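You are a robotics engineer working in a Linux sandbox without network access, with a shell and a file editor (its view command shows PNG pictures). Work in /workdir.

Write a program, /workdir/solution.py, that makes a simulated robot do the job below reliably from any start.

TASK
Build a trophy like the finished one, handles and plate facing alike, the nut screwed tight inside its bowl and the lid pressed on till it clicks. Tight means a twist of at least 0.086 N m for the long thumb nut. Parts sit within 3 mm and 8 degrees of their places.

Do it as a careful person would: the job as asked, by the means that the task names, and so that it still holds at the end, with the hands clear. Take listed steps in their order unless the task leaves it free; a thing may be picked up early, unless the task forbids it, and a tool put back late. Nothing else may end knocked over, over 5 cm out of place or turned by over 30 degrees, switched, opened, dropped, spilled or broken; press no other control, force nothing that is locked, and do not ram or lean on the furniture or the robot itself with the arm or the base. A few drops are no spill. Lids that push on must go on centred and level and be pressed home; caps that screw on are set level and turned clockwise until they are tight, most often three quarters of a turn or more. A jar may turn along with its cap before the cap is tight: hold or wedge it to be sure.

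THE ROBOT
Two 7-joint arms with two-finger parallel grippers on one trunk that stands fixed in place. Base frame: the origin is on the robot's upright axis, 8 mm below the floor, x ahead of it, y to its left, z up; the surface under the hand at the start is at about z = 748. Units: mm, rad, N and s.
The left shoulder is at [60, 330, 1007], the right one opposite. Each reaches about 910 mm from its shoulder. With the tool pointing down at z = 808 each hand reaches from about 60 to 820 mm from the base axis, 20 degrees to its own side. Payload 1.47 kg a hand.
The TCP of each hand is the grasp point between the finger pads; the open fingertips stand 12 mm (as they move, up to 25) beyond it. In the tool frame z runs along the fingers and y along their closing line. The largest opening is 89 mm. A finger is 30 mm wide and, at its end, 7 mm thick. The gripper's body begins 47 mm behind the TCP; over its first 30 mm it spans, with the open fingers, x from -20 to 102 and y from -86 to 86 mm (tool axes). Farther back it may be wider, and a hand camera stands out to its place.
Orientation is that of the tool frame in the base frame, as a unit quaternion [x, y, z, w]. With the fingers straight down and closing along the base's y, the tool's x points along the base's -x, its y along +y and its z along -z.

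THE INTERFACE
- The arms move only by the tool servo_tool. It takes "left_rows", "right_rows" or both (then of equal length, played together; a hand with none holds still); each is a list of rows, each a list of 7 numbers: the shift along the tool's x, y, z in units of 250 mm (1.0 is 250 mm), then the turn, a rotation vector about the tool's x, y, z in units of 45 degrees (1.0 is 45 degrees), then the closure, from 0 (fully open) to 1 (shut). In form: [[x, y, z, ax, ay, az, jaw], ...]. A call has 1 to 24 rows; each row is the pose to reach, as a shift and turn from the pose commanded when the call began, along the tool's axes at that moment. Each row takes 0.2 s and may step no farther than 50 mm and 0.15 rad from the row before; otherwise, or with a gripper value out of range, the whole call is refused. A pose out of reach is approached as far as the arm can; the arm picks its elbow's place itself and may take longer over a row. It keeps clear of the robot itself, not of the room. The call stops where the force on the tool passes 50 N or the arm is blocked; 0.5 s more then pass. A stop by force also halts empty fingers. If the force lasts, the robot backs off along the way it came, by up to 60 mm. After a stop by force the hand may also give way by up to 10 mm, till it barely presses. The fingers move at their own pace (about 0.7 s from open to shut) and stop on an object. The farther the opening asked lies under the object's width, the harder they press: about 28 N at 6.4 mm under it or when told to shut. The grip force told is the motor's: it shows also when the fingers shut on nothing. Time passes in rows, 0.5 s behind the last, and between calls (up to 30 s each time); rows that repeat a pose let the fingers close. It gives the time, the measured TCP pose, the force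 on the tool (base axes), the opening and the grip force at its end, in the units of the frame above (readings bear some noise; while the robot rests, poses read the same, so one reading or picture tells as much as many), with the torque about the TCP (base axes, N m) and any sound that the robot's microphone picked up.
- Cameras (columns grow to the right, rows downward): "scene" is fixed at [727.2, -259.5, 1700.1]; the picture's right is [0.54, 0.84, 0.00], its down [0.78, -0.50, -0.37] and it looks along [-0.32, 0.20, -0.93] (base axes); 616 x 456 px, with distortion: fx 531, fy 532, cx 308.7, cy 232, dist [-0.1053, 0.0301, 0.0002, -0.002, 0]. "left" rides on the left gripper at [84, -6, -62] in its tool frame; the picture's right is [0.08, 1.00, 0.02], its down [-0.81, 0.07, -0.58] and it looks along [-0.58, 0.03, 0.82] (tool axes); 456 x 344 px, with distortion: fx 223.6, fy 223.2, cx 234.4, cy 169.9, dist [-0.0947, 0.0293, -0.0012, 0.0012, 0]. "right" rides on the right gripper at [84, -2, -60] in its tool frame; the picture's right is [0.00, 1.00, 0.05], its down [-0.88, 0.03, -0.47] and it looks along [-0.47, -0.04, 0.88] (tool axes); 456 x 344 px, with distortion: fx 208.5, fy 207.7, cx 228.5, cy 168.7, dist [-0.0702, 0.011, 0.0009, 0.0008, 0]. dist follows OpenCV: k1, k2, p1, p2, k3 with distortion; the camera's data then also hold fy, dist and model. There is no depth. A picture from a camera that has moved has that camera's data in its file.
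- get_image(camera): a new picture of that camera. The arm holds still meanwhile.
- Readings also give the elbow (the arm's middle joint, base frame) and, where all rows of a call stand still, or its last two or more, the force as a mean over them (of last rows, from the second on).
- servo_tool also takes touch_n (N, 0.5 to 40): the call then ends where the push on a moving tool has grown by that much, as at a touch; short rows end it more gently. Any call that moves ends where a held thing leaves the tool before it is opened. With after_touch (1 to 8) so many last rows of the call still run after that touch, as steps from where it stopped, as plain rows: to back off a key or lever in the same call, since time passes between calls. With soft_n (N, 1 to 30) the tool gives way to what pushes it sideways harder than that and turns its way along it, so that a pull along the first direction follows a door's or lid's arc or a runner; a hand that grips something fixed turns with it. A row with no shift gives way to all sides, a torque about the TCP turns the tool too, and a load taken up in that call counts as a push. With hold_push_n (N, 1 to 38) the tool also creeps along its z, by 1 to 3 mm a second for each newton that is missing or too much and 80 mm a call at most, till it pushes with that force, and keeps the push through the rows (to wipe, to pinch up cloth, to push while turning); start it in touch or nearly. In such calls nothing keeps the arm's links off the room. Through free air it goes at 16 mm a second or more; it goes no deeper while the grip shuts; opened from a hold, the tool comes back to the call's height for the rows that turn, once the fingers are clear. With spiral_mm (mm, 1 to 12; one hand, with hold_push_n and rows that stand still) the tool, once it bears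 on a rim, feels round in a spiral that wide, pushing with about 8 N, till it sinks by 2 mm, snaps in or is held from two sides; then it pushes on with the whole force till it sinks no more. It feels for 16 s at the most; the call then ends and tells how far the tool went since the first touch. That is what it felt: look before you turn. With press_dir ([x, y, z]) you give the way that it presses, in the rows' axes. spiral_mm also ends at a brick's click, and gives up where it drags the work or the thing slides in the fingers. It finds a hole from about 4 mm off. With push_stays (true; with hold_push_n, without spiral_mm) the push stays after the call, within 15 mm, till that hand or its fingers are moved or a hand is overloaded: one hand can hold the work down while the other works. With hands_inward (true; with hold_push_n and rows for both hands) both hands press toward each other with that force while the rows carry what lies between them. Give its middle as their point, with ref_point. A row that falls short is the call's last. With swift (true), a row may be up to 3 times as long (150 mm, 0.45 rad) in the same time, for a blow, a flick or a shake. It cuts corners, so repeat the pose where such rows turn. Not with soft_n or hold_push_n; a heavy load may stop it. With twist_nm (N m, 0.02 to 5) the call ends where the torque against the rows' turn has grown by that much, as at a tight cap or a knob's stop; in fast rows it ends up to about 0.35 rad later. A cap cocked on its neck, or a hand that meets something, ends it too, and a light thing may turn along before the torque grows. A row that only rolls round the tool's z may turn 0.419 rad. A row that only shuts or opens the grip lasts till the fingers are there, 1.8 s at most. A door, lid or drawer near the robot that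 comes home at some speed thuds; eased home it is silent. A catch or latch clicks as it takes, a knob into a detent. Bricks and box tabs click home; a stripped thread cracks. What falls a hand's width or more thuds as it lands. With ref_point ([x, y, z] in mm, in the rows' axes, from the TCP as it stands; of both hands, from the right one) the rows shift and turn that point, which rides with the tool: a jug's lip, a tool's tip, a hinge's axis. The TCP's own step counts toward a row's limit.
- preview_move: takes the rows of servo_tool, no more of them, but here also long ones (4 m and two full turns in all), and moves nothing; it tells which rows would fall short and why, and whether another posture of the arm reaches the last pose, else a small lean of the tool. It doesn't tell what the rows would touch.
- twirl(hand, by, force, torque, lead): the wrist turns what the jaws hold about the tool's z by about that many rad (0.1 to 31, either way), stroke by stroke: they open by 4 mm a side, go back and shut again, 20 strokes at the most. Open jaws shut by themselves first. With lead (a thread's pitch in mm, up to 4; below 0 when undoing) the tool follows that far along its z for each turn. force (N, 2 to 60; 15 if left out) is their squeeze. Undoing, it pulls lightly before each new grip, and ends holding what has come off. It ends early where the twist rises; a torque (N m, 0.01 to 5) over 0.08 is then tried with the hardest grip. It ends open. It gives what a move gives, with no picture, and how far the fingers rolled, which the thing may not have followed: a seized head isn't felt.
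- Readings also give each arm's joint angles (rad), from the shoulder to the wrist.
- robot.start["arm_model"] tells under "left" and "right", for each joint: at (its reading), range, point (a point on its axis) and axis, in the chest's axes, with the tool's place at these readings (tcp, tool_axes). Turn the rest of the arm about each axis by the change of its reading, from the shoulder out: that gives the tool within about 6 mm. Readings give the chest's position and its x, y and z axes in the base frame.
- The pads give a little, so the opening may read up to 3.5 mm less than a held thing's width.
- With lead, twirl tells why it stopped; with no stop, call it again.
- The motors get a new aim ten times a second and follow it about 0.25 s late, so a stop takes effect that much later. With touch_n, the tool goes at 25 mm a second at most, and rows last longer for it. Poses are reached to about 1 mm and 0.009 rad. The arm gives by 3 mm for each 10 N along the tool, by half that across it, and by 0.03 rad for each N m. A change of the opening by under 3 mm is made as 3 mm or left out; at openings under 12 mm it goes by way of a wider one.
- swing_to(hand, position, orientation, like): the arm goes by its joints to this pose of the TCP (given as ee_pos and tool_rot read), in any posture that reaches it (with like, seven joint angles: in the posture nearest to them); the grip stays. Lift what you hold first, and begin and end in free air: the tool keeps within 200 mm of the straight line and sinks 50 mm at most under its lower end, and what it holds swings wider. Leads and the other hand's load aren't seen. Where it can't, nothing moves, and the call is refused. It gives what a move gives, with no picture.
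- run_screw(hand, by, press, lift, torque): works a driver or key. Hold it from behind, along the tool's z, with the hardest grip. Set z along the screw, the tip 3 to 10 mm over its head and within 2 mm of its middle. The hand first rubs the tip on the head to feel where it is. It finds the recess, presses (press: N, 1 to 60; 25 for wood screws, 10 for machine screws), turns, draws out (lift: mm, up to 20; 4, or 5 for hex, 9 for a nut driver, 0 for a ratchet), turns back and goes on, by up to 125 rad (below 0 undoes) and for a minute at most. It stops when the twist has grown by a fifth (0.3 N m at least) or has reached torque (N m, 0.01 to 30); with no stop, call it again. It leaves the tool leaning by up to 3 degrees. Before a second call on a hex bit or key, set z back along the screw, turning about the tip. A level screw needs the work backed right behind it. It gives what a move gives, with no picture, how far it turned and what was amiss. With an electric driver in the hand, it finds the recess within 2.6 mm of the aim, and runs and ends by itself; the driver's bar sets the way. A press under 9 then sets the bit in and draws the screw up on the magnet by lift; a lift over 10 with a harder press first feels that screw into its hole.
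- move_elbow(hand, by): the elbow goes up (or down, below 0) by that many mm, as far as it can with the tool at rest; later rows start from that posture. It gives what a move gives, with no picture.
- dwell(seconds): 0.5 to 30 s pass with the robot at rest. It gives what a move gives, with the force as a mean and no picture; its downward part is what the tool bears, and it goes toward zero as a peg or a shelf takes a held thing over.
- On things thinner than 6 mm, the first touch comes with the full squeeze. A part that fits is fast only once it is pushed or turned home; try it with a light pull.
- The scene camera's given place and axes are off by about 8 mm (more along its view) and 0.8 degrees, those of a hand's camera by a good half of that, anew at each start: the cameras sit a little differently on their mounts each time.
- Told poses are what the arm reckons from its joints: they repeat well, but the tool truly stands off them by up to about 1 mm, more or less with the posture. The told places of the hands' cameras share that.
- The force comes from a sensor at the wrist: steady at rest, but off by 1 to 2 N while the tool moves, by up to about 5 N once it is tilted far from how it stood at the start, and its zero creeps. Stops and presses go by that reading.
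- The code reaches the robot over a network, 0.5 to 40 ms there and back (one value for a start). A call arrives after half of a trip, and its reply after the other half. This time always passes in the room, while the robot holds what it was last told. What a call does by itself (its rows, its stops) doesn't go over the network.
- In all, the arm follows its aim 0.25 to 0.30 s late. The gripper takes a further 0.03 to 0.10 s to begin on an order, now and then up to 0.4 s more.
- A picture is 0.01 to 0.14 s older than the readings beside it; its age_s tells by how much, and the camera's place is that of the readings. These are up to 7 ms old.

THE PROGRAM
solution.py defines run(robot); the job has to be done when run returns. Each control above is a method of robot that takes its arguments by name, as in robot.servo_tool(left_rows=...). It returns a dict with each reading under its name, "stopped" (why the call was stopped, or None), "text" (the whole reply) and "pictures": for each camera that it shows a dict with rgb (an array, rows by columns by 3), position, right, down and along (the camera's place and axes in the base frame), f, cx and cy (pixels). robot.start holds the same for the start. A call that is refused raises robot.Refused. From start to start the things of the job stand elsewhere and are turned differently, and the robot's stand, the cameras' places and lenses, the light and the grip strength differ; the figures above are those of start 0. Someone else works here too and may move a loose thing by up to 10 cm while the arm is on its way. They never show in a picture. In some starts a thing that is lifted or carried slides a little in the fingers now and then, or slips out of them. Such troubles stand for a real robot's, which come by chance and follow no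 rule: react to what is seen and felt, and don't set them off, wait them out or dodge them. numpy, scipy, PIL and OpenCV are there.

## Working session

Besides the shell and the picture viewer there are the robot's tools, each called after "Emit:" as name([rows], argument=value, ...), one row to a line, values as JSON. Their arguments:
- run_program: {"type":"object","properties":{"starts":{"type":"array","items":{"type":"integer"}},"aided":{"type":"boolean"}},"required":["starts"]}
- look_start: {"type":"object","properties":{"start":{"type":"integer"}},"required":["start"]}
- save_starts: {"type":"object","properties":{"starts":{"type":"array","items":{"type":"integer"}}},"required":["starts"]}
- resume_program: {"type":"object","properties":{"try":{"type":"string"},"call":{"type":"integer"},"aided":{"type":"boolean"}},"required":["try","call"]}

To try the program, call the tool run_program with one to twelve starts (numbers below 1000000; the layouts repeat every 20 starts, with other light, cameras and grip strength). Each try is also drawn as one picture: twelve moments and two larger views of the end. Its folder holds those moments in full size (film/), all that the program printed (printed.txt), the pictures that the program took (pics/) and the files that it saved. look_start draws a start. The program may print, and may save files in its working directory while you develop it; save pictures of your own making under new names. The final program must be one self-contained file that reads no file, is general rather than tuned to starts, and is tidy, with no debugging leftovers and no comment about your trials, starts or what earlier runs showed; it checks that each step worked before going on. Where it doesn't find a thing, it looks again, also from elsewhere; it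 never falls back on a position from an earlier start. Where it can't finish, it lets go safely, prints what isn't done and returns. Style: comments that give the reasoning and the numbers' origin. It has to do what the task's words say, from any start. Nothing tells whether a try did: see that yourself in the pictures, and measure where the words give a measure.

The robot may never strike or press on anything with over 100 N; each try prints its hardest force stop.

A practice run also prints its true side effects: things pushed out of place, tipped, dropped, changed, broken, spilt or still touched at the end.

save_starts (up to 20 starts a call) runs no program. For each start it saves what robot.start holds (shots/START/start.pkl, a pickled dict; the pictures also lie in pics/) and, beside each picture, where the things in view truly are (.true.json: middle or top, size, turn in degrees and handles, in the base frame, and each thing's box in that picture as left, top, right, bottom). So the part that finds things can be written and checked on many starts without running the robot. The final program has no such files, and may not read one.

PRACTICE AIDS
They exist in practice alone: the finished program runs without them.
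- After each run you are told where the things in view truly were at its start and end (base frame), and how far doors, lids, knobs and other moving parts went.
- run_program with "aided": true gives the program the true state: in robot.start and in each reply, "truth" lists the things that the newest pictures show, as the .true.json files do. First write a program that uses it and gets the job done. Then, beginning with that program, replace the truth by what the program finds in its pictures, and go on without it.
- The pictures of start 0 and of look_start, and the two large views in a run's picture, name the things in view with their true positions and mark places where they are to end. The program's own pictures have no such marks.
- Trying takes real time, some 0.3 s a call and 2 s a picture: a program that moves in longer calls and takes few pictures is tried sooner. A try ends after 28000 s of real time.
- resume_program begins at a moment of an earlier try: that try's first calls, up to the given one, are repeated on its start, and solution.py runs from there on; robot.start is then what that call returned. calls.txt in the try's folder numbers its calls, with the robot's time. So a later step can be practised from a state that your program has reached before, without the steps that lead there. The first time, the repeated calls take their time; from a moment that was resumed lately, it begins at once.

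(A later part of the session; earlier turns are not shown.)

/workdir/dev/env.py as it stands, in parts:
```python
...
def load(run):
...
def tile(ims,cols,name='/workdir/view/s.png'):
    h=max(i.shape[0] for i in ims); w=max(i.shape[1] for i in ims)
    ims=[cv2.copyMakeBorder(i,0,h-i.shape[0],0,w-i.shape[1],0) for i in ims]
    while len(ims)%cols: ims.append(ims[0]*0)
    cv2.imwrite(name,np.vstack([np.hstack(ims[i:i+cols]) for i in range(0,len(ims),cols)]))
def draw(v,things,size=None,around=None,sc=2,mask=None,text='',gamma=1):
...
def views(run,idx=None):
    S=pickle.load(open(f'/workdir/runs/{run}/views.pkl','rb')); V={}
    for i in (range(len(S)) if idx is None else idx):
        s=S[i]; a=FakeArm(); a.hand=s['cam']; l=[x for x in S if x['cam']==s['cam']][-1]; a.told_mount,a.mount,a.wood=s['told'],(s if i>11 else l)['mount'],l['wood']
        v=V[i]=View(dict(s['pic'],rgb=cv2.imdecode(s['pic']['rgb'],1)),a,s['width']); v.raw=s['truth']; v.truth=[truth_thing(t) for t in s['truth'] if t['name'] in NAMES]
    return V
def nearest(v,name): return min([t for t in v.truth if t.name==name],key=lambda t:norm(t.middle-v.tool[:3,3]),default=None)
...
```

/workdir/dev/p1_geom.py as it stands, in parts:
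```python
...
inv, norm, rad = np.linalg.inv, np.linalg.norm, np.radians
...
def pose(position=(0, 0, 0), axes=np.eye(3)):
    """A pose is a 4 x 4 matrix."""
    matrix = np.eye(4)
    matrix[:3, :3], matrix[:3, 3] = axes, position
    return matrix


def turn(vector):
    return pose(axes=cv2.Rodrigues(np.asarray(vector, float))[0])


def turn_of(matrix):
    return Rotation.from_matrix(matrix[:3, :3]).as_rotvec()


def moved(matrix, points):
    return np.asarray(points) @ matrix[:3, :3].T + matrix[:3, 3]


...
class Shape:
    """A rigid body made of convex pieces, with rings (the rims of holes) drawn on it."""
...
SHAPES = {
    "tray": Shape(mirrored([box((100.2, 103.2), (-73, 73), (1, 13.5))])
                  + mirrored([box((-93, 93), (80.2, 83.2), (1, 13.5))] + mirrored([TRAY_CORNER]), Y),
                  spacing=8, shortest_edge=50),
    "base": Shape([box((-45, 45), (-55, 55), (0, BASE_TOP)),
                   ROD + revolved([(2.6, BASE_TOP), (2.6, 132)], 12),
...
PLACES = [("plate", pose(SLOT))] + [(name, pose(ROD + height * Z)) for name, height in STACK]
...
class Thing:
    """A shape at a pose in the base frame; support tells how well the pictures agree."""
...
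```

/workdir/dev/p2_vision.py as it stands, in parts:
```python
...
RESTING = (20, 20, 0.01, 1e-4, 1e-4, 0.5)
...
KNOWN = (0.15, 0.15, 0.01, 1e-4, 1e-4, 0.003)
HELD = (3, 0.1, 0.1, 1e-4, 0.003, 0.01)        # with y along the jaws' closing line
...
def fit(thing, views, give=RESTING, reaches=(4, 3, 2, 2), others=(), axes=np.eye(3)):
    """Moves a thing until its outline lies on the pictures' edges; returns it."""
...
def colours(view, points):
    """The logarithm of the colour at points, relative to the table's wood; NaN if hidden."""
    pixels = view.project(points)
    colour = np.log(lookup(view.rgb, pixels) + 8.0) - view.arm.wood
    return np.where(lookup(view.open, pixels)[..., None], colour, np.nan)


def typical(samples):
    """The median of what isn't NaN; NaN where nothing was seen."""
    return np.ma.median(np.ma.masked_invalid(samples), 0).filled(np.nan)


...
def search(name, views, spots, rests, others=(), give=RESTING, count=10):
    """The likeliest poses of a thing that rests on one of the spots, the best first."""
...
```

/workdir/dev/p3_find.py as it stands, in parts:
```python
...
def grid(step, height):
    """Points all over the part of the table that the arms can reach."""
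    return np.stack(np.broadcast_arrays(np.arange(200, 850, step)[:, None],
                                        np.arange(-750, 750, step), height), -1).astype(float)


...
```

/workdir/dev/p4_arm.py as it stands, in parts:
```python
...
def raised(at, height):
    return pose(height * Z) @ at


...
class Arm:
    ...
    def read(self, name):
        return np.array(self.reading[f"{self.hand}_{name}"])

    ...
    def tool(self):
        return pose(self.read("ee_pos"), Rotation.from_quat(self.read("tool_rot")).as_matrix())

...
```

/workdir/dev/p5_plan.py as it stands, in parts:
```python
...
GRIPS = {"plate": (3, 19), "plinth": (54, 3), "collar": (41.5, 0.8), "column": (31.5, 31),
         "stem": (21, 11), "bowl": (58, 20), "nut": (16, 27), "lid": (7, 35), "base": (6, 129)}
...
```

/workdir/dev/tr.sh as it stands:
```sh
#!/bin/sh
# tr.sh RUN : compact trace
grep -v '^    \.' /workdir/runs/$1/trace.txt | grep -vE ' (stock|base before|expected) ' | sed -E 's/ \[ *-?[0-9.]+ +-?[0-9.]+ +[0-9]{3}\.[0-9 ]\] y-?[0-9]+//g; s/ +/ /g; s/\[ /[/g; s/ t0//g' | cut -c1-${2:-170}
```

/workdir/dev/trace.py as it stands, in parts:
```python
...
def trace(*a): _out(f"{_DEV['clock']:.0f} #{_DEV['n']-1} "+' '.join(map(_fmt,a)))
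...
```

```bash
cd /workdir
cat dev/t20.py; ls runs | tr '\n' ' '; grep -h 'in hand' runs/01[78]*/trace.txt | sed -E 's/ \[ *-?[0-9.]+ +-?[0-9.]+ +[0-9]{3}\.[0-9 ]\] y-?[0-9]+//g; s/ +/ /g; s/\[ /[/g' | awk '{print}' | python3 -c "
import sys,re
for l in sys.stdin:
    m=re.search(r'E\[([^\]]*)\] t(\d+)',l)
    if m:
        e=list(map(float,m[1].split()))
        if abs(e[2])>2 or int(m[2])>1 or abs(e[0])>1.5 or abs(e[1])>1.5: print(l.strip())
"; grep -H seated runs/01[78]*/trace.txt | python3 -c "
import sys,re
for l in sys.stdin:
    m=re.search(r'seated \[([^\]]*)\]',l)
    e=list(map(float,m[1].split()))
    if abs(e[2])>1.6: print(l.strip())
"
```

```text
"replays in-hand and base fits: error of the part's foot against the rod"
exec(open('/workdir/dev/env.py').read())
from multiprocessing import Pool
cv2.setNumThreads(1)
def one(run):
    T=open(f'runs/{run}/trace.txt').read(); out=[]
    for m in re.finditer(r'#(\d+) expected <(\w+) \S+ \[([^\]]*)\] y(-?\d+) t0',T):
        i,n=int(m[1]),m[2]; v=views(run,[i])[i]; tb=nearest(v,'base'); tp=nearest(v,n)
        if tb is None or tp is None: continue
        k=[j for j,(a,_) in enumerate(PLACES) if a==n][-1 if 'placed <column' in T[:m.start()] else 0]
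        b=list(re.finditer(r'<base \S+ \[([^\]]*)\] y(-?\d+)',T[:m.start()]))[-1]
        mk=lambda n,c,y:Thing(n,pose(np.array(c.split(),float))@turn(rad(float(y))*Z)@pose(-SHAPES[n].middle))
        part=mk(n,m[3],m[4]); base=mk('base',b[1],b[2]); base.shape=Shape(SHAPES['base'].pieces+[moved(p,x) for a,p in PLACES[:k] for x in SHAPES[a].pieces],spacing=3.5)
        e0=(part.middle-tp.middle)[:2]; rod=lambda b:moved(b.pose,PLACES[k][1][:3,3])[:2]; b0=rod(base)-rod(tb); P0,B0=part.pose,base.pose
        closing, axis = v.tool[:3, 1], part.pose[:3, 2]
        fit(part, [v], HELD, (6, 4, 3, 2, 2), axes=np.c_[np.cross(closing, axis), closing, axis]); e1=(part.middle-tp.middle)[:2]
        fit(base,[v],KNOWN,(6,4,3,2,2),[part]); b1=rod(base)-rod(tb); s=base.support
        base.pose=B0; fit(base,[v],RESTING,(6,4,3,2,2),[part]); b2=rod(base)-rod(tb)
        out.append((n,norm(e0),norm(e1),norm(b0),norm(b1),norm(b2),norm(e0-b0),norm(e1-b1),norm(e1-b2),norm(e0-b1),s,part.support))
    return out
R=sum(Pool(2).map(one,sys.argv[1:]),[])
print('e0 e1 b0 b1 b2 | e0-b0 e1-b1 e1-b2 e0-b1 | supports')
for n in GRIPS:
    A=np.array([r[1:] for r in R if r[0]==n])
    if len(A): print(n.ljust(7),len(A),np.sqrt((A[:,:9]**2).mean(0)),A[:,9:].min(0))
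002_start0 003_start3 004_start3 005_start0 005_start13 005_start5 005_start6 006_start13 007_start14 008_start21 008_start22 008_start24 008_start27 008_start28 008_start29 008_start30 008_start31 008_start38 008_start39 009_start14 010_start14 011_start14 012_start14 013_start14 014_start14 015_start0 015_start14 015_start22 015_start27 016_start0 016_start13 016_start21 016_start22 016_start27 016_start38 017_start40 017_start41 017_start46 017_start47 017_start52 017_start57 017_start58 017_start59 018_start41 018_start47 018_start50 018_start52 018_start53 018_start56 018_start58 018_start59 297 #34 in hand <collar 0.74 t0 E[-0.2 1.6 -1.1] t0> [-0.9 -0. 0.6]
426 #51 in hand <collar 0.49 t0 E[-0.1 -0.2 0.9] t2> [1.3 0.2 0.9]
276 #32 in hand <collar 0.70 t0 E[0.1 2.4 -0.9] t0> [-1.8 -0.1 0.7]
286 #33 in hand <collar 0.72 t0 E[0.4 2.1 -0.3] t1> [-1.6 -0.1 0.5]
511 #61 in hand <nut 0.30 t0 E[0.5 0.1 1.6] t2> [0.7 0.2 0.4]
324 #35 in hand <collar 0.77 t1 E[2. -0.5 -1.7] t0> [-1.6 0. 1.1]
441 #54 in hand <bowl 0.70 t0 E[0.2 1.7 1.6] t0 dy-0> [1.7 0. -0.9]
495 #60 in hand <nut 0.46 t0 E[-0.3 0.4 -0.5] t2> [0.4 -0.3 0.2]
303 #40 in hand <collar 0.85 t0 E[0.3 -0.1 2.3] t3> [2.5 0.3 0.1]
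409 #50 in hand <collar 0.84 t0 E[1.9 -2.5 -0.8] t0> [-1. 0. 0.5]
488 #58 in hand <bowl 0.32 t0 E[0.9 -0.8 0. ] t2 dy-3> [0.8 0. -1.1]
542 #64 in hand <nut 0.39 t0 E[0. -1. 1.1] t2> [-1.8 0. -0.3]
715 #67 in hand <lid 0.48 t0 E[1.9 0.7 6.5] t0 dy0> [2.3 -0.1 0.1]
740 #68 in hand <lid 0.29 t0 E[0. 0.6 6.2] t1 dy-1> [0.9 0. 0. ]
764 #69 in hand <lid 0.52 t1 E[2.1 0.8 6.8] t1 dy-0> [2.7 -0. 0.1]
112 #16 in hand <plate 0.47 t0 E[0.7 0. 2.3] t0 dy-0> [1.1 0.1 0. ]
154 #20 in hand <plinth 0.65 t0 E[-0.6 0.5 1.7] t3 dy-1> [-0.3 -0. -0.3]
393 #42 in hand <bowl 0.64 t0 E[1.6 -0.5 -0.7] t0 dy-0> [-0.2 -0.1 -0.2]
448 #48 in hand <nut 0.39 t0 E[-2.7 -3.5 1.2] t4> [0. -0. 4.3]
109 #16 in hand <plate 0.49 t0 E[-0.4 -1.3 3.2] t0 dy0> [0.5 -0.1 0. ]
145 #20 in hand <plinth 0.23 t0 E[-0.2 -0.3 8.3] t2 dy0> [0.5 0. 0.4]
166 #21 in hand <plinth 0.18 t0 E[-0.4 -0.3 8.3] t0 dy-0> [0.5 0. 0.4]
186 #22 in hand <plinth 0.17 t0 E[-0.5 -0.1 7.4] t0 dy-1> [0.5 0. 0.4]
327 #39 in hand <plinth 0.85 t1 E[-0.7 -1. 0.3] t4 dy1> [0.8 0.1 0.8]
353 #40 in hand <plinth 0.79 t0 E[-0.7 -0.7 0.2] t4 dy0> [0.7 0. 0.7]
411 #44 in hand <collar 0.87 t0 E[0.3 -0.7 0.6] t2> [0.7 0.1 0.3]
996 #92 in hand <lid 0.50 t0 E[-0. 1.3 5.9] t0 dy0> [1.7 0. 0. ]
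1021 #93 in hand <lid 0.40 t1 E[0.4 1.2 5.1] t2 dy0> [1.9 0. 0. ]
1046 #94 in hand <lid 0.46 t0 E[-0.2 0.6 4.8] t0 dy0> [2. 0. 0.]
420 #54 in hand <bowl 0.73 t0 E[1.8 0.4 1.1] t0 dy0> [0.6 0. -0.1]
runs/017_start40/trace.txt:206 #24 seated [ 0.2 -0.6  2.2] True
runs/017_start41/trace.txt:119 #16 seated [ 0.8  0.1 12.1] True
runs/017_start41/trace.txt:439 #51 seated [1.8 1.2 1.8] True
runs/017_start46/trace.txt:247 #26 seated [ 0.4 -0.3  2.2] True
runs/017_start47/trace.txt:283 #32 seated [-0.2  0.7 33.9] True
runs/017_start57/trace.txt:200 #24 seated [-0.2 -0.  87.3] True
runs/017_start57/trace.txt:448 #54 seated [0.2 0.7 1.8] True
runs/017_start58/trace.txt:315 #40 seated [0.4 0.5 3.5] True
runs/018_start47/trace.txt:204 #30 seated [ 0.6 -0.5  3.9] True
runs/018_start52/trace.txt:120 #16 seated [ 0.2 -0.6  3.2] True
runs/018_start52/trace.txt:176 #20 seated [-0.3  0.7  3.9] True
runs/018_start52/trace.txt:463 #48 seated [ 0.4 -3.4  1.7] True
runs/018_start53/trace.txt:115 #16 seated [0.1 0.1 3.5] True
runs/018_start53/trace.txt:159 #20 seated [0.5 0.5 8.2] True
runs/018_start53/trace.txt:179 #21 seated [0.1 0.5 8.3] True
runs/018_start53/trace.txt:199 #22 seated [0.1 0.6 8. ] True
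runs/018_start53/trace.txt:347 #39 seated [ 0.5 -0.1 36.7] True
runs/018_start59/trace.txt:118 #16 seated [ 0.4  0.4 13. ] True
runs/018_start59/trace.txt:553 #64 seated [-0.6 -0.2  2.7] True
```

```bash
cd /workdir && cat > dev/t23.py <<'E'
"in-hand: support over a (x,z) grid of offsets from the truth"
exec(open('/workdir/dev/env.py').read())
from multiprocessing import Pool
cv2.setNumThreads(1)
ZS=np.arange(-9,9.1,1.0)
def one(run):
    T=open(f'runs/{run}/trace.txt').read(); out=[]
    ms=list(re.finditer(r'#(\d+) expected <(\w+) \S+ \[([^\]]*)\] y(-?\d+) t0',T)); V=views(run,[int(m[1]) for m in ms])
    for m in ms:
        i,n=int(m[1]),m[2]; v=V[i]; tp=nearest(v,n)
        if tp is None: continue
        at=pose(np.array(m[3].split(),float))@turn(rad(float(m[4]))*Z)@pose(-SHAPES[n].middle)
        e0=Thing(n,at).middle-tp.middle; at=raised(at,-e0[2])
        closing, axis = v.tool[:3, 1], at[:3, 2]; A=np.c_[np.cross(closing, axis), closing, axis]; rows=[]
        for z in ZS:
            p=fit(Thing(n,raised(at,z)),[v],HELD,(6,4,3,2,2),axes=A)
            rows.append([p.support,*((p.middle-Thing(n,raised(at,z)).middle)@A),*((p.middle-tp.middle)@A)])
        out.append((run,i,n,e0@A,np.degrees(np.arcsin(v.tool[2,0])),np.array(rows)))
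    return out
R=sum(Pool(2).map(one,sys.argv[1:]),[]); pickle.dump(R,open('dev/t23.pkl','wb'))
print(ZS)
for n in GRIPS:
    for t in sorted({round(r[4]/5)*5 for r in R if r[2]==n}):
        A=np.array([r[5] for r in R if r[2]==n and round(r[4]/5)*5==t])
        print(n,t,len(A),'support',A[:,:,0].mean(0)[::2],'dx',A[:,:,1].mean(0)[::3].round(1),'best z',ZS[A[:,:,0].argmax(1)].astype(int))
E
export OMP_NUM_THREADS=1 OPENBLAS_NUM_THREADS=1; time python3 dev/t23.py $(cd runs; ls -d 01[78]*)
```

```text
[-9. -8. -7. -6. -5. -4. -3. -2. -1.  0.  1.  2.  3.  4.  5.  6.  7.  8.  9.]
plate 0 17 support [0.52 0.62 0.68 0.69 0.7  0.68 0.61 0.48 0.44 0.17] dx [ 4.8  4.3  2.3  0.3 -1.  -0.4  2.7] best z [-4  1 -2  0 -1 -1 -5  1 -1  0 -2 -2 -5 -5  0 -9 -9]
plinth 35 19 support [0.31 0.38 0.48 0.64 0.84 0.86 0.7  0.45 0.26 0.2 ] dx [ 0.4  0.4  0.4 -0.2 -0.6 -0.5 -0.6] best z [ 1  1 -2  3 -1  1  1 -1  0  1  0  0 -1 -1 -2  0  0  1  0]
collar 0 11 support [0.23 0.3  0.31 0.53 0.66 0.69 0.54 0.3  0.29 0.27] dx [ 1.1 -0.2  1.5  1.  -1.1 -0.1 -0. ] best z [-1 -2  0  0 -1 -1  0  0  0 -2  0]
collar 20 4 support [0.31 0.35 0.4  0.51 0.73 0.62 0.41 0.4  0.38 0.34] dx [ 0.7  1.   1.   0.1 -0.6 -0.6 -1.4] best z [-2 -2 -1  0]
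collar 35 17 support [0.45 0.5  0.56 0.65 0.79 0.83 0.73 0.59 0.52 0.45] dx [ 0.1  0.2  0.1 -0.5 -1.1 -1.1 -1. ] best z [ 0  1  0 -1  0  0  0  2 -1  1  0 -1  0  0  1  2  0]
column 20 15 support [0.29 0.39 0.57 0.69 0.79 0.8  0.71 0.56 0.49 0.35] dx [ 1.9  2.4  1.5  0.2 -1.2 -2.1 -2.4] best z [ 2  1 -1 -1  0  0  1  0  1  0 -1  1 -1 -1  1]
stem 0 12 support [0.11 0.17 0.22 0.42 0.61 0.62 0.41 0.2  0.32 0.31] dx [ 0.2  0.5  2.6  0.4 -1.6  0.7 -1.3] best z [ 0  0  0  0  0  0  1 -1 -1  2  2  0]
stem 20 3 support [0.16 0.16 0.28 0.51 0.53 0.52 0.41 0.36 0.28 0.28] dx [ 1.1  1.9  1.9  0.4 -0.8 -1.4 -1.6] best z [-1 -2 -2]
bowl 0 11 support [0.19 0.26 0.4  0.5  0.63 0.74 0.59 0.41 0.26 0.23] dx [-0.1  2.1  1.1 -0.2 -2.1 -2.2  0.1] best z [2 1 2 1 2 2 2 1 1 1 2]
bowl 20 4 support [0.33 0.39 0.45 0.57 0.67 0.65 0.54 0.49 0.4  0.34] dx [ 0.4  0.9  0.5 -0.2 -0.5 -0.6 -0.9] best z [ 0  2  1 -1]
nut -90 8 support [0.29 0.28 0.27 0.37 0.57 0.59 0.38 0.3  0.25 0.23] dx [-1.1 -0.8 -2.2  0.2  1.5  0.9  0.1] best z [ 0  1 -1  1  0 -2  1  0]
nut -75 1 support [0.23 0.3  0.34 0.36 0.51 0.46 0.25 0.27 0.14 0.17] dx [ 0.5 -1.2  0.1  1.4  4.1  1.5 -0.5] best z [-1]
nut 0 1 support [0.2  0.2  0.55 0.69 0.7  0.62 0.55 0.45 0.25 0.16] dx [ 0.7 -1.1  2.3 -0.5 -3.6 -4.3  1. ] best z [-2]
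nut 90 5 support [0.11 0.29 0.57 0.71 0.72 0.68 0.52 0.44 0.16 0.19] dx [-1.  -4.  -1.7  0.7  2.8  3.9 -1.1] best z [ 0 -4 -2 -3 -2]
lid 0 13 support [0.25 0.36 0.46 0.54 0.64 0.69 0.65 0.55 0.35 0.31] dx [ 2.3  2.7  1.5 -0.  -1.4 -2.  -0.6] best z [ 2 -1  4  1  1  3  2  3  1 -1 -1  0  1]
lid 20 4 support [0.42 0.46 0.5  0.55 0.63 0.67 0.66 0.58 0.46 0.36] dx [ 0.7  0.3  0.1 -0.6 -1.1 -1.3 -0.9] best z [2 3 0 1]
real	0m5.872s
user	0m10.049s
sys	0m0.331s
```

```bash
cd /workdir && cat > dev/t24.py <<'E'
import pickle,numpy as np
np.set_printoptions(suppress=True,precision=1,linewidth=200)
R=pickle.load(open('dev/t23.pkl','rb')); ZS=np.arange(-9,10)
for a,b in ((0,0),(.02,0),(.02,.05),(.05,0),(.05,.05),(.05,.1),(.1,.05)):
    print('a,b',a,b)
    s_=''
    for n in ('plate','plinth','collar','column','stem','bowl','nut','lid'):
        o=[]
        for s in (0,3,7):
            E=[]
            for run,i,nn,e0,t,rows in R:
                if nn!=n: continue
                ok=(ZS<=s)&(ZS>=s-12); sc=rows[:,0]-a*abs(rows[:,1])-b*(ZS!=s)-9*~ok
                E.append(rows[sc.argmax(),[4,6]])
            E=np.array(E); o.append(f"{np.sqrt((E[:,0]**2).mean()):.1f}/{abs(E[:,0]).max():.1f} z{abs(E[:,1]).max():.0f}")
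        s_+=f"  {n[:6]:6} "+' '.join(o)+('\n' if n in('column',) else ' |')
    print(s_)
for n in ('plate','plinth','collar','column','stem','bowl','nut','lid'):
    E=np.array([r[3] for r in R if r[2]==n]); print(n,'prior x',E[:,0].mean().round(1),E[:,0].std().round(1),abs(E[:,0]).max().round(1),'y',E[:,1].std().round(1))
E
python3 dev/t24.py
```

```text
a,b 0 0
  plate  2.6/6.2 z9 2.6/6.2 z9 2.0/3.8 z5 |  plinth 0.6/1.1 z2 0.5/1.1 z3 0.5/1.1 z3 |  collar 1.1/2.5 z2 1.1/2.5 z2 1.1/2.5 z2 |  column 0.5/1.4 z1 0.7/1.4 z2 0.7/1.4 z2
  stem   0.7/1.3 z2 0.9/2.4 z2 0.9/2.4 z2 |  bowl   0.6/1.2 z1 1.3/2.2 z2 1.3/2.2 z2 |  nut    1.0/1.8 z4 1.2/2.7 z4 1.2/2.7 z4 |  lid    0.7/1.2 z1 0.9/1.4 z3 0.9/1.4 z4 |
a,b 0.02 0
  plate  2.1/6.2 z9 2.1/6.2 z9 1.6/3.8 z5 |  plinth 0.6/1.1 z2 0.5/1.1 z2 0.5/1.1 z2 |  collar 1.0/2.5 z2 1.0/2.5 z2 1.0/2.5 z2 |  column 0.5/0.9 z1 0.5/1.1 z1 0.5/1.1 z1
  stem   0.6/1.0 z1 0.7/1.5 z2 0.7/1.5 z2 |  bowl   0.6/1.0 z1 1.1/2.0 z2 1.1/2.0 z2 |  nut    0.7/1.5 z3 1.0/2.7 z3 1.0/2.7 z3 |  lid    0.8/1.2 z2 0.9/1.2 z3 0.9/1.3 z4 |
a,b 0.02 0.05
  plate  1.4/3.8 z5 2.1/6.2 z9 1.6/3.8 z5 |  plinth 0.5/1.0 z2 0.5/1.1 z3 0.5/1.1 z2 |  collar 0.9/2.5 z2 1.0/2.5 z3 1.0/2.5 z2 |  column 0.5/0.9 z0 0.5/1.1 z1 0.5/1.1 z1
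  stem   0.5/1.0 z0 0.7/1.5 z2 0.7/1.5 z2 |  bowl   0.5/0.8 z0 1.2/2.0 z3 1.1/2.0 z2 |  nut    1.0/1.8 z3 1.0/2.7 z3 1.0/2.7 z3 |  lid    0.7/1.2 z0 1.2/1.9 z3 0.9/1.3 z4 |
a,b 0.05 0
  plate  1.1/3.1 z4 1.1/3.1 z4 1.1/3.1 z4 |  plinth 0.6/1.1 z2 0.5/1.1 z2 0.5/1.1 z2 |  collar 1.0/2.5 z3 0.9/2.5 z3 0.9/2.5 z3 |  column 0.5/0.9 z1 0.6/1.1 z1 0.6/1.1 z1
  stem   0.6/1.0 z1 0.6/1.5 z2 0.6/1.5 z2 |  bowl   0.7/1.5 z2 0.8/1.5 z2 0.8/1.5 z2 |  nut    0.9/1.5 z3 1.1/2.7 z3 1.1/2.7 z3 |  lid    0.8/1.2 z2 0.9/1.2 z3 0.9/1.2 z3 |
a,b 0.05 0.05
  plate  1.0/3.1 z4 1.1/3.1 z4 1.1/3.1 z4 |  plinth 0.5/1.0 z0 0.5/1.1 z3 0.5/1.1 z2 |  collar 0.9/2.5 z3 0.9/2.5 z3 0.9/2.5 z3 |  column 0.5/0.9 z0 0.6/1.1 z1 0.6/1.1 z1
  stem   0.5/1.0 z0 0.6/1.5 z2 0.6/1.5 z2 |  bowl   0.5/0.8 z0 0.8/1.5 z3 0.8/1.5 z2 |  nut    0.8/1.8 z3 1.1/2.7 z3 1.1/2.7 z3 |  lid    0.7/1.2 z2 1.0/1.9 z3 0.9/1.2 z3 |
a,b 0.05 0.1
  plate  0.7/1.2 z3 1.3/3.1 z4 1.1/3.1 z4 |  plinth 0.5/1.0 z0 0.5/1.1 z3 0.5/1.1 z2 |  collar 0.9/2.5 z3 1.2/2.9 z3 0.9/2.5 z3 |  column 0.5/0.9 z0 0.9/2.0 z3 0.6/1.1 z1
  stem   0.5/1.0 z0 1.3/4.0 z3 0.6/1.5 z2 |  bowl   0.5/0.8 z0 1.2/2.7 z3 0.8/1.5 z2 |  nut    1.0/1.8 z2 1.2/2.7 z3 1.1/2.7 z3 |  lid    0.7/1.2 z0 1.2/1.9 z3 0.9/1.2 z3 |
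a,b 0.1 0.05
  plate  0.6/1.2 z2 0.7/1.3 z3 0.7/1.2 z2 |  plinth 0.5/1.1 z2 0.5/1.1 z3 0.5/1.1 z2 |  collar 0.9/2.5 z3 1.0/2.9 z3 1.0/2.5 z3 |  column 0.5/0.9 z1 0.7/1.1 z2 0.7/1.1 z2
  stem   0.5/1.0 z0 0.9/2.7 z2 0.9/2.7 z2 |  bowl   0.6/1.5 z2 0.8/1.5 z3 0.9/1.5 z4 |  nut    0.8/1.5 z2 1.0/1.5 z2 1.0/1.5 z2 |  lid    0.7/1.2 z2 0.8/1.2 z3 0.8/1.2 z3 |
plate prior x 0.1 0.7 1.2 y 0.5
plinth prior x 0.5 0.8 1.6 y 0.4
collar prior x 0.2 1.1 2.8 y 0.5
column prior x -0.2 0.7 1.1 y 0.5
stem prior x -0.3 0.7 2.4 y 0.6
bowl prior x 0.3 0.8 1.9 y 0.7
nut prior x 0.3 0.9 1.6 y 0.4
lid prior x 0.4 0.6 1.4 y 0.3
```

```bash
cd /workdir && cat > dev/t25.py <<'E'
"base fits: KNOWN against RESTING"
exec(open('/workdir/dev/env.py').read())
from multiprocessing import Pool
cv2.setNumThreads(1)
def one(run):
    T=open(f'runs/{run}/trace.txt').read(); out=[]
    ms=list(re.finditer(r'#(\d+) base <base',T)); V=views(run,[int(m[1]) for m in ms])
    for m in ms:
        i=int(m[1]); v=V[i]; tb=nearest(v,'base')
        if tb is None: continue
        mm=list(re.finditer(rf'#{i} (in hand|placed) <(\w+)',T))
        if not mm or f'#{i} tight' in T: continue
        n=mm[0][2]; tp=nearest(v,n)
        k=[j for j,(a,_) in enumerate(PLACES) if a==n][-1 if 'placed <column' in T[:m.start()] else 0]
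        b=list(re.finditer(r'<base \S+ \[([^\]]*)\] y(-?\d+)',T[:m.start()]))[-1]
        base=Thing('base',pose(np.array(b[1].split(),float))@turn(rad(float(b[2]))*Z)@pose(-SHAPES['base'].middle)); base.shape=Shape(SHAPES['base'].pieces+[moved(p,x) for a,p in PLACES[:k] for x in SHAPES[a].pieces],spacing=3.5)
        rod=lambda b:moved(b.pose,PLACES[k][1][:3,3])[:2]; B0=base.pose; r=[]
        for give in (KNOWN,RESTING):
            base.pose=B0; fit(base,[v],give,(6,4,3,2,2) if give is KNOWN else (8,6,6,4,3,2,2),[tp] if tp else []); r+=[base.support,norm(rod(base)-rod(tb)),np.degrees(turn_of(inv(tb.pose)@base.pose)[2])]
        out.append((run,i,n,np.array(r)))
    return out
R=sum(Pool(2).map(one,sys.argv[1:]),[]); print(len(R))
for r in R:
    if r[3][3]>r[3][0]+0.04: print(*r)
E
export OMP_NUM_THREADS=1 OPENBLAS_NUM_THREADS=1; time python3 dev/t25.py $(cd runs; ls -d 018*); grep -h -B1 -A1 ' spiral ' runs/01[78]*/trace.txt | grep -E "spiral_mm| spiral " | sed -E 's/.*q\[[^]]*\]//' | cut -c1-200 | paste - - | sort | cut -c1-230 | head -30
```

```text
146
018_start41 50 nut [ 0.41  1.02 -0.03  0.58  1.97  3.5 ]
018_start47 35 plinth [0.76 0.3  0.12 0.86 0.73 0.3 ]
018_start47 61 nut [ 0.53  0.66 -0.09  0.62  0.53 -8.94]
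018_start47 68 lid [0.47 1.44 3.39 0.75 0.46 0.52]
018_start47 69 lid [0.35 4.15 4.85 0.55 0.72 1.72]
018_start47 70 lid [0.41 4.9  5.24 0.56 2.68 1.22]
018_start47 71 lid [0.4  4.24 5.88 0.64 1.33 0.57]
018_start47 86 lid [0.48 1.79 3.64 0.78 0.71 0.39]
018_start47 87 lid [0.58 0.97 3.63 0.75 0.38 0.22]
018_start50 52 lid [0.57 1.87 1.48 0.68 0.76 0.16]
018_start52 20 plinth [ 0.46  1.75 -0.8   0.82  0.49 -0.12]
018_start52 48 nut [ 0.47  0.24 -0.83  0.55  1.37 -0.46]
018_start53 93 lid [ 0.47  1.48 -1.91  0.59  0.2   0.12]
018_start53 94 lid [ 0.45  1.23 -2.63  0.61  0.29 -0.21]
018_start53 95 lid [ 0.49  1.93 -4.01  0.68  0.74 -0.2 ]
018_start53 96 lid [ 0.47  1.36 -3.8   0.63  1.19 -0.48]
018_start56 24 collar [ 0.79  0.93 -0.06  0.84  1.37 -0.09]
018_start59 64 nut [ 0.53  0.59 -0.23  0.57  0.51 -0.53]
 ['hold_push_n', 'spiral_mm'] 	170 #20 spiral [ -0.3   0.6 -78.9]
 ['hold_push_n', 'spiral_mm'] ['the left tool went since the first touch: [-0.1, 1.5, -5.2]', 'stopped in row 3 (left hand): it sank and bears again, or is held from two sides; the commanded pose is n	438 #48 spiral [-0.2  1.9 -6.
 ['hold_push_n', 'spiral_mm'] ['the left tool went since the first touch: [-0.5, 0.4, -45.3]', 'stopped in row 3 (left hand): it sank and bears again, or is held from two sides; the commanded pose is 	378 #39 spiral [ -0.5   0.6 -
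 ['hold_push_n', 'spiral_mm'] ['the left tool went since the first touch: [-1.0, 1.0, -0.3]']	1043 #93 spiral [-1.4  1.   0.3]
 ['hold_push_n', 'spiral_mm'] ['the left tool went since the first touch: [-1.2, -0.1, -12.5]', 'stopped in row 3 (left hand): it sank and bears again, or is held from two sides; the commanded pose is	129 #17 spiral [ -0.9   0.3 -
 ['hold_push_n', 'spiral_mm'] ['the left tool went since the first touch: [-1.4, 0.1, -14.1]', 'stopped in row 3 (left hand): it sank and bears again, or is held from two sides; the commanded pose is 	123 #16 spiral [ -1.1   0.2 -
 ['hold_push_n', 'spiral_mm'] ['the left tool went since the first touch: [-3.3, 1.1, 0.0]']	1067 #94 spiral [-4.   1.5  0.6]
 ['hold_push_n', 'spiral_mm'] ['the left tool went since the first touch: [-3.5, -1.7, -4.0]', 'stopped in row 3 (left hand): it sank and bears again, or is held from two sides; the commanded pose is 	422 #43 spiral [ -3.9  -1.6 -
 ['hold_push_n', 'spiral_mm'] ['the left tool went since the first touch: [-7.1, -1.0, 1.0]']	1018 #92 spiral [-6.6 -1.   1.8]
 ['hold_push_n', 'spiral_mm'] ['the left tool went since the first touch: [0.2, 0.7, -53.1]', 'stopped in row 3 (left hand): it sank and bears again, or is held from two sides; the commanded pose is n	335 #35 spiral [  0.8   1.  -
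 ['hold_push_n', 'spiral_mm'] ['the left tool went since the first touch: [1.3, 0.8, -52.4]', 'stopped in row 3 (left hand): it sank and bears again, or is held from two sides; the commanded pose is n	438 #51 spiral [  1.6   1.3 -
 ['hold_push_n', 'spiral_mm'] ['the left tool went since the first touch: [1.8, -2.8, -4.5]', 'stopped in row 3 (left hand): it sank and bears again, or is held from two sides; the commanded pose is n	462 #48 spiral [ 1.2 -3.3 -3.
 ['hold_push_n', 'spiral_mm'] ['the right tool went since the first touch: [-2.6, -4.0, 0.4]']	761 #68 spiral [-2.  -4.9  1.6]
 ['hold_push_n', 'spiral_mm'] ['the right tool went since the first touch: [0.2, 0.7, -53.0]', 'stopped in row 3 (right hand): it sank and bears again, or is held from two sides; the commanded pose is	336 #34 spiral [  0.7   1.5 -
 ['hold_push_n', 'spiral_mm'] ['the right tool went since the first touch: [0.5, -0.7, 0.0]']	737 #67 spiral [ 1.1 -0.7  1.4]
 ['hold_push_n', 'spiral_mm'] ['the right tool went since the first touch: [3.5, 0.3, -4.3]', 'stopped in row 3 (right hand): it sank and bears again, or is held from two sides; the commanded pose is 	557 #64 spiral [ 4.  -0.9 -4.
 ['hold_push_n', 'spiral_mm'] ['the right tool went since the first touch: [5.2, -1.5, -4.5]']	785 #69 spiral [ 4.9 -1.7  1.5]
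real	0m5.694s
user	0m9.569s
sys	0m0.315s
```

```bash
cd /workdir && for r in 41 47 50 52 53 56 59; do sh dev/tr.sh 018_start$r 130 | grep -A8 'MOVE <nut' | grep -E 'MOVE|in hand|CAUGHT|spiral|base' | sed "s/^/$r /"; done; cat > dev/t26.py <<'E'
exec(open('/workdir/dev/env.py').read())
ims=[]
for run in sys.argv[1:]:
    T=open(f'runs/{run}/trace.txt').read()
    for m in re.finditer(r'#(\d+) expected <(nut) \S+ \[([^\]]*)\] y(-?\d+) t0',T):
        i=int(m[1]); v=views(run,[i])[i]; tp=nearest(v,'nut')
        p=Thing('nut',pose(np.array(m[3].split(),float))@pose(-20*Z))
        ims.append(draw(v,[p],size=400,around=np.vstack([p.corners,p.corners-45*Z]),text=f'{run} {i} {(p.middle-tp.middle)@v.tool[:3,:3]}'))
tile(ims,4)
E
python3 dev/t26.py 018_start{41,47,50,52,53,56,59}
```

```text
41 440 #47 MOVE <nut 0.54 t90 E[-0.9 2.4 0.6] t90> right 10.12 90.00 32
41 467 #50 in hand <nut 0.65 E[0.7 -1.4 -0.8]> [-0. 0. -0.5]
41 467 #50 base <base 0.39 E[0.3 -1. -0.1] dy-0>
41 482 #51 base <base 0.65 E[-0.6 -1.2 -0.1] dy-1>
47 469 #58 MOVE <nut 0.52 t90 E[-0.9 -0.3 0.5] t90> left 10.93 -90.00 32
47 495 #61 in hand <nut 0.74 E[0.6 0.2 0.3]> [-0.1 0. 0.8]
47 495 #61 base <base 0.55 E[-0.3 -0.6 0.9] dy-0>
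47 513 #62 base <base 0.69 E[-0.5 -0.3 0.9] dy0>
50 404 #43 MOVE <nut 0.51 t90 E[-0.8 0.9 -0.5] t90> right 11.00 -90.00 32
50 434 #46 in hand <nut 0.78 E[-0.2 -0.3 0. ]> [-0. -0. -1.2]
50 434 #46 base <base 0.61 E[0.3 1.1 -1.2] dy0>
50 446 #47 base <base 0.60 E[0.4 0.6 -1.2] dy0>
52 416 #45 MOVE <nut 0.65 t90 E[-0.7 -0.7 0.2] t90> left 4.89 -90.00 23
52 448 #48 in hand <nut 0.39 E[-2.7 -3.5 1.2] t4> [0. -0. 4.3]
52 448 #48 base <base 0.49 E[0.3 0.1 -0.5] dy-0>
52 452 #48 CAUGHT 0.82
52 462 #48 spiral [1.2 -3.3 -3.9]
53 658 #67 MOVE <nut 0.50 t90 E[-0.8 -0.7 -0.4] t90> left 15.00 -90.00 32
53 714 #81 SURVEY 738.61 <tray 0.69 E[0.1 0.6 -3.1] dy-0> <tray 0.69 E[-34.2 434.8 -3.1] dy-23> <base 0.64 E[-0.7 -1. -0.1] dy-0>
53 743 #83 MOVE <nut 0.61 t90 E[0.3 -0.5 -0.4] t90> left 10.87 90.00 32
53 775 #86 in hand <nut 0.71 E[1.1 0.8 -0.2]> [0. 0. -0.2]
53 775 #86 base <base 0.42 E[-0.7 -1. -0.1] dy-0>
53 792 #87 base <base 0.61 E[-0.3 -0.7 -0.1] dy-0>
56 422 #45 MOVE <nut 0.58 t90 E[-1.3 -0.2 -0.3] t90> right 11.00 -90.00 32
56 451 #48 in hand <nut 0.56 E[-0.5 0.5 0.3]> [0. -0. 0.1]
56 451 #48 base <base 0.58 E[-0.7 0.3 0. ] dy0>
56 464 #49 base <base 0.56 E[-0.9 0.3 0. ] dy0>
59 517 #61 MOVE <nut 0.47 t90 E[0.1 -1.1 -0.2] t90> left 15.00 -90.00 32
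59 549 #64 in hand <nut 0.41 E[-0.8 -1.3 -1.8]> [-0. 0.1 -0.7]
59 549 #64 base <base 0.57 E[0.6 -0.3 0.1] dy-1>
59 560 #65 base <base 0.57 E[1.1 -0.5 0.1] dy-1>
```

View /workdir/view/s.png

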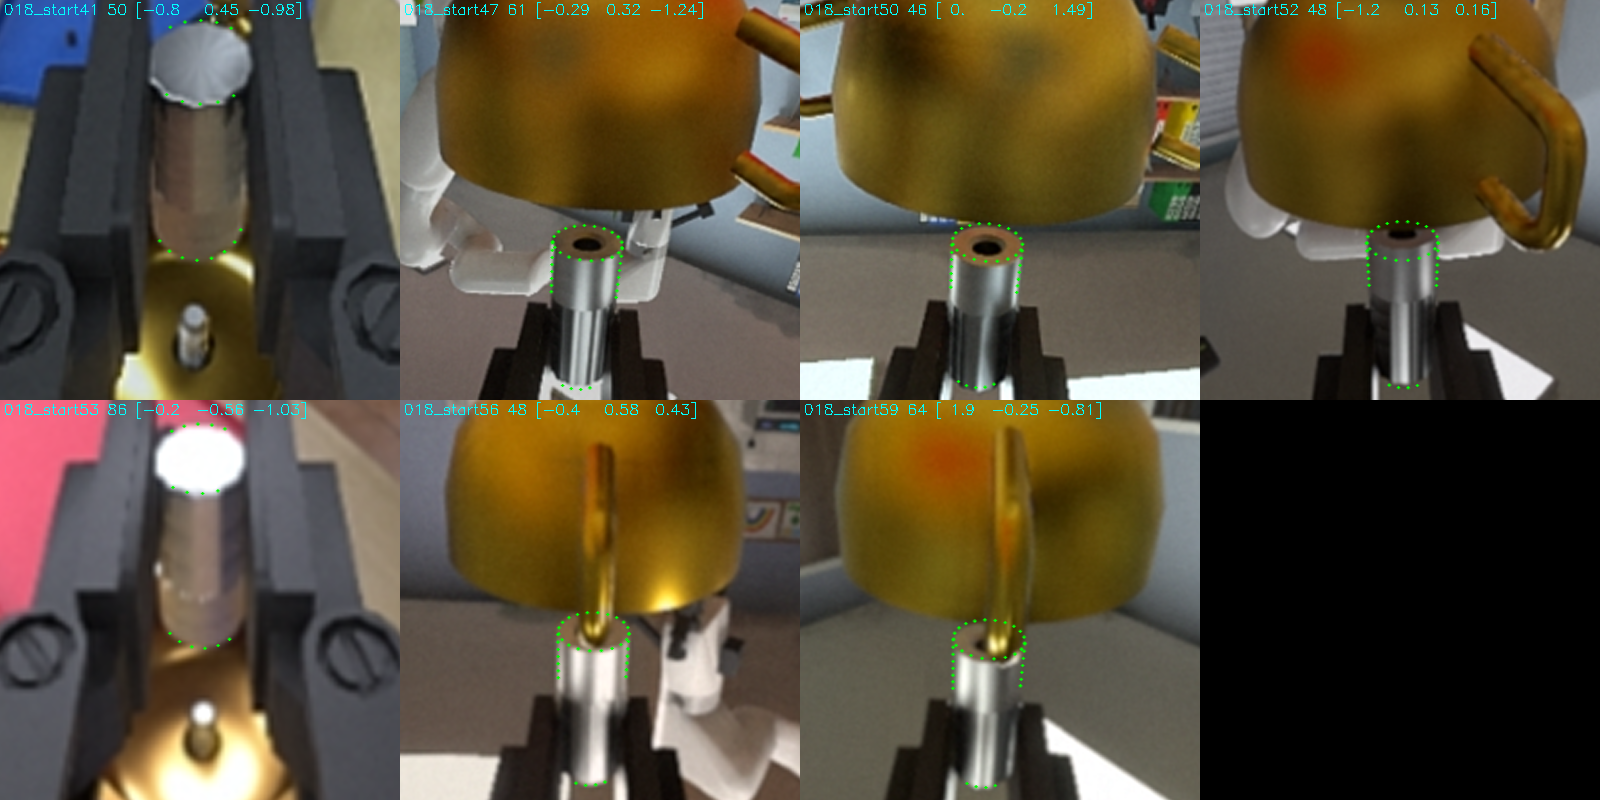

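```bash
cd /workdir && sed -i "s/p=fit(Thing(n,raised(at,z)),\[v\],HELD,(6,4,3,2,2),axes=A)/p=fit(Thing(n,raised(at,z)),[v],HELD,RE,others,axes=A)/; s/^ZS=/RE=eval(os.environ['RE'])\nZS=/; s/rows=\[\]$/rows=[]; others=[nearest(v,'bowl')] if n=='nut' else []/" dev/t23.py && sed -i 's/^for a,b in .*/for a,b in ((.07,.05),):/; /prior x/d; $d' dev/t24.py && export OMP_NUM_THREADS=1 OPENBLAS_NUM_THREADS=1; for RE in '(6,4,3,2,2)' '(4,3,2,2)' '(3,2,2)'; do export RE; python3 dev/t23.py $(cd runs; ls -d 01[78]*) >/dev/null; echo $RE; python3 dev/t24.py; done
```

```text
(6,4,3,2,2)
(4,3,2,2)
(3,2,2)  File "/workdir/dev/t24.py", line 18
    for n in ('plate','plinth','collar','column','stem','bowl','nut','lid'):
IndentationError: expected an indented block after 'for' statement on line 18
  File "/workdir/dev/t24.py", line 18
    for n in ('plate','plinth','collar','column','stem','bowl','nut','lid'):
IndentationError: expected an indented block after 'for' statement on line 18
  File "/workdir/dev/t24.py", line 18
    for n in ('plate','plinth','collar','column','stem','bowl','nut','lid'):
IndentationError: expected an indented block after 'for' statement on line 18
```

```bash
cd /workdir && sed -i '$d' dev/t24.py && export OMP_NUM_THREADS=1 OPENBLAS_NUM_THREADS=1; for RE in '(6,4,3,2,2)' '(4,3,2,2)' '(3,2,2)'; do export RE; python3 dev/t23.py $(cd runs; ls -d 01[78]*) >/dev/null; echo $RE; python3 dev/t24.py; done
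```

```text
(6,4,3,2,2)
a,b 0.07 0.05
  plate  1.0/3.1 z4 1.1/3.1 z4 1.1/3.1 z4 |  plinth 0.5/1.1 z2 0.5/1.1 z3 0.5/1.1 z2 |  collar 0.9/2.5 z3 1.0/2.5 z3 0.9/2.5 z3 |  column 0.5/0.9 z1 0.6/1.1 z2 0.6/1.1 z2
  stem   0.5/1.0 z0 0.9/2.7 z2 0.9/2.7 z2 |  bowl   0.6/1.5 z2 0.9/1.5 z3 0.9/1.5 z2 |  nut    0.9/1.8 z6 0.9/1.5 z6 0.9/1.5 z2 |  lid    0.7/1.2 z2 0.9/1.2 z3 0.8/1.2 z3 |
(4,3,2,2)
a,b 0.07 0.05
  plate  0.7/1.2 z1 1.1/3.1 z4 1.1/3.1 z4 |  plinth 0.6/1.1 z2 0.5/1.1 z3 0.6/1.1 z2 |  collar 1.1/3.0 z4 1.0/2.5 z3 1.0/2.5 z3 |  column 0.5/0.9 z1 0.7/1.2 z2 0.7/1.2 z2
  stem   0.5/1.0 z0 0.9/2.7 z2 0.9/2.7 z2 |  bowl   0.6/1.5 z2 0.9/1.5 z3 0.9/1.5 z4 |  nut    0.8/1.7 z6 0.8/1.5 z6 0.8/1.5 z2 |  lid    0.7/1.2 z2 0.8/1.5 z3 0.8/1.5 z3 |
(3,2,2)
a,b 0.07 0.05
  plate  0.8/1.5 z2 0.8/1.5 z3 0.8/1.5 z3 |  plinth 0.6/1.2 z2 0.6/1.2 z3 0.6/1.2 z2 |  collar 1.1/2.7 z3 1.0/2.5 z3 1.0/2.5 z3 |  column 0.5/0.9 z1 0.7/1.2 z2 0.7/1.2 z2
  stem   0.5/1.0 z0 0.9/2.7 z2 0.9/2.7 z2 |  bowl   0.6/1.6 z2 0.8/1.6 z3 0.8/1.6 z4 |  nut    0.8/1.5 z6 0.9/1.5 z6 0.9/1.5 z2 |  lid    0.7/1.2 z4 0.8/1.7 z4 0.7/1.2 z4 |
```

```bash
cd /workdir && cat dev/t16.py; cat > dev/t27.py <<'E'
exec(open('/workdir/dev/env.py').read())
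ims=[]
for run in sys.argv[1:]:
    V=list(views(run,range(12)).values()); spots=grid(4,745.)
    mosaic = np.nan_to_num(typical([colours(view, spots) for view in V]))
    ims.append(cv2.resize(np.uint8(np.clip(np.exp(mosaic)[...,::-1]*110,0,255)),None,fx=2,fy=2))
    for hue in ((1, -1, 0),):
        print(cv2.blur(mosaic @ hue, (30, 30)).max())
        tinted = mosaic @ hue > cv2.blur(mosaic @ hue, (30, 30)).max() / 2
        ims.append(cv2.resize(np.uint8(np.dstack([tinted]*3))*255,None,fx=2,fy=2))
tile(ims,2)
E
python3 dev/t27.py 018_start47
```

```text
exec(open('/workdir/dev/env.py').read())
from multiprocessing import Pool
cv2.setNumThreads(1)
def one(run):
    _DEV['quiet']=True
    B=builder_of(run); b=B.bench
    G=b.floor(grid(1.25,b.table)); M=np.nan_to_num(typical([np.where(lookup(v.open,v.project(G))[...,None],lookup(v.rgb,v.project(G)).astype(np.float32),np.nan) for v in B.views]))
    im=np.uint8(M[:,:,::-1]).copy(); px=lambda p:(int((p[1]+750)/1.25),int((p[0]-200)/1.25))
    for p in b.clutter: cv2.circle(im,px(p),1,(0,255,0),-1)
    for t in b.parts+[b.base]+b.keep_out: cv2.polylines(im,[cv2.convexHull(np.int32([px(p) for p in t.corners]))],True,(255,255,0))
    return im[50:450,100:1100]
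tile(Pool(2).map(one,sys.argv[1:]),1)
0.5955117220669213
```

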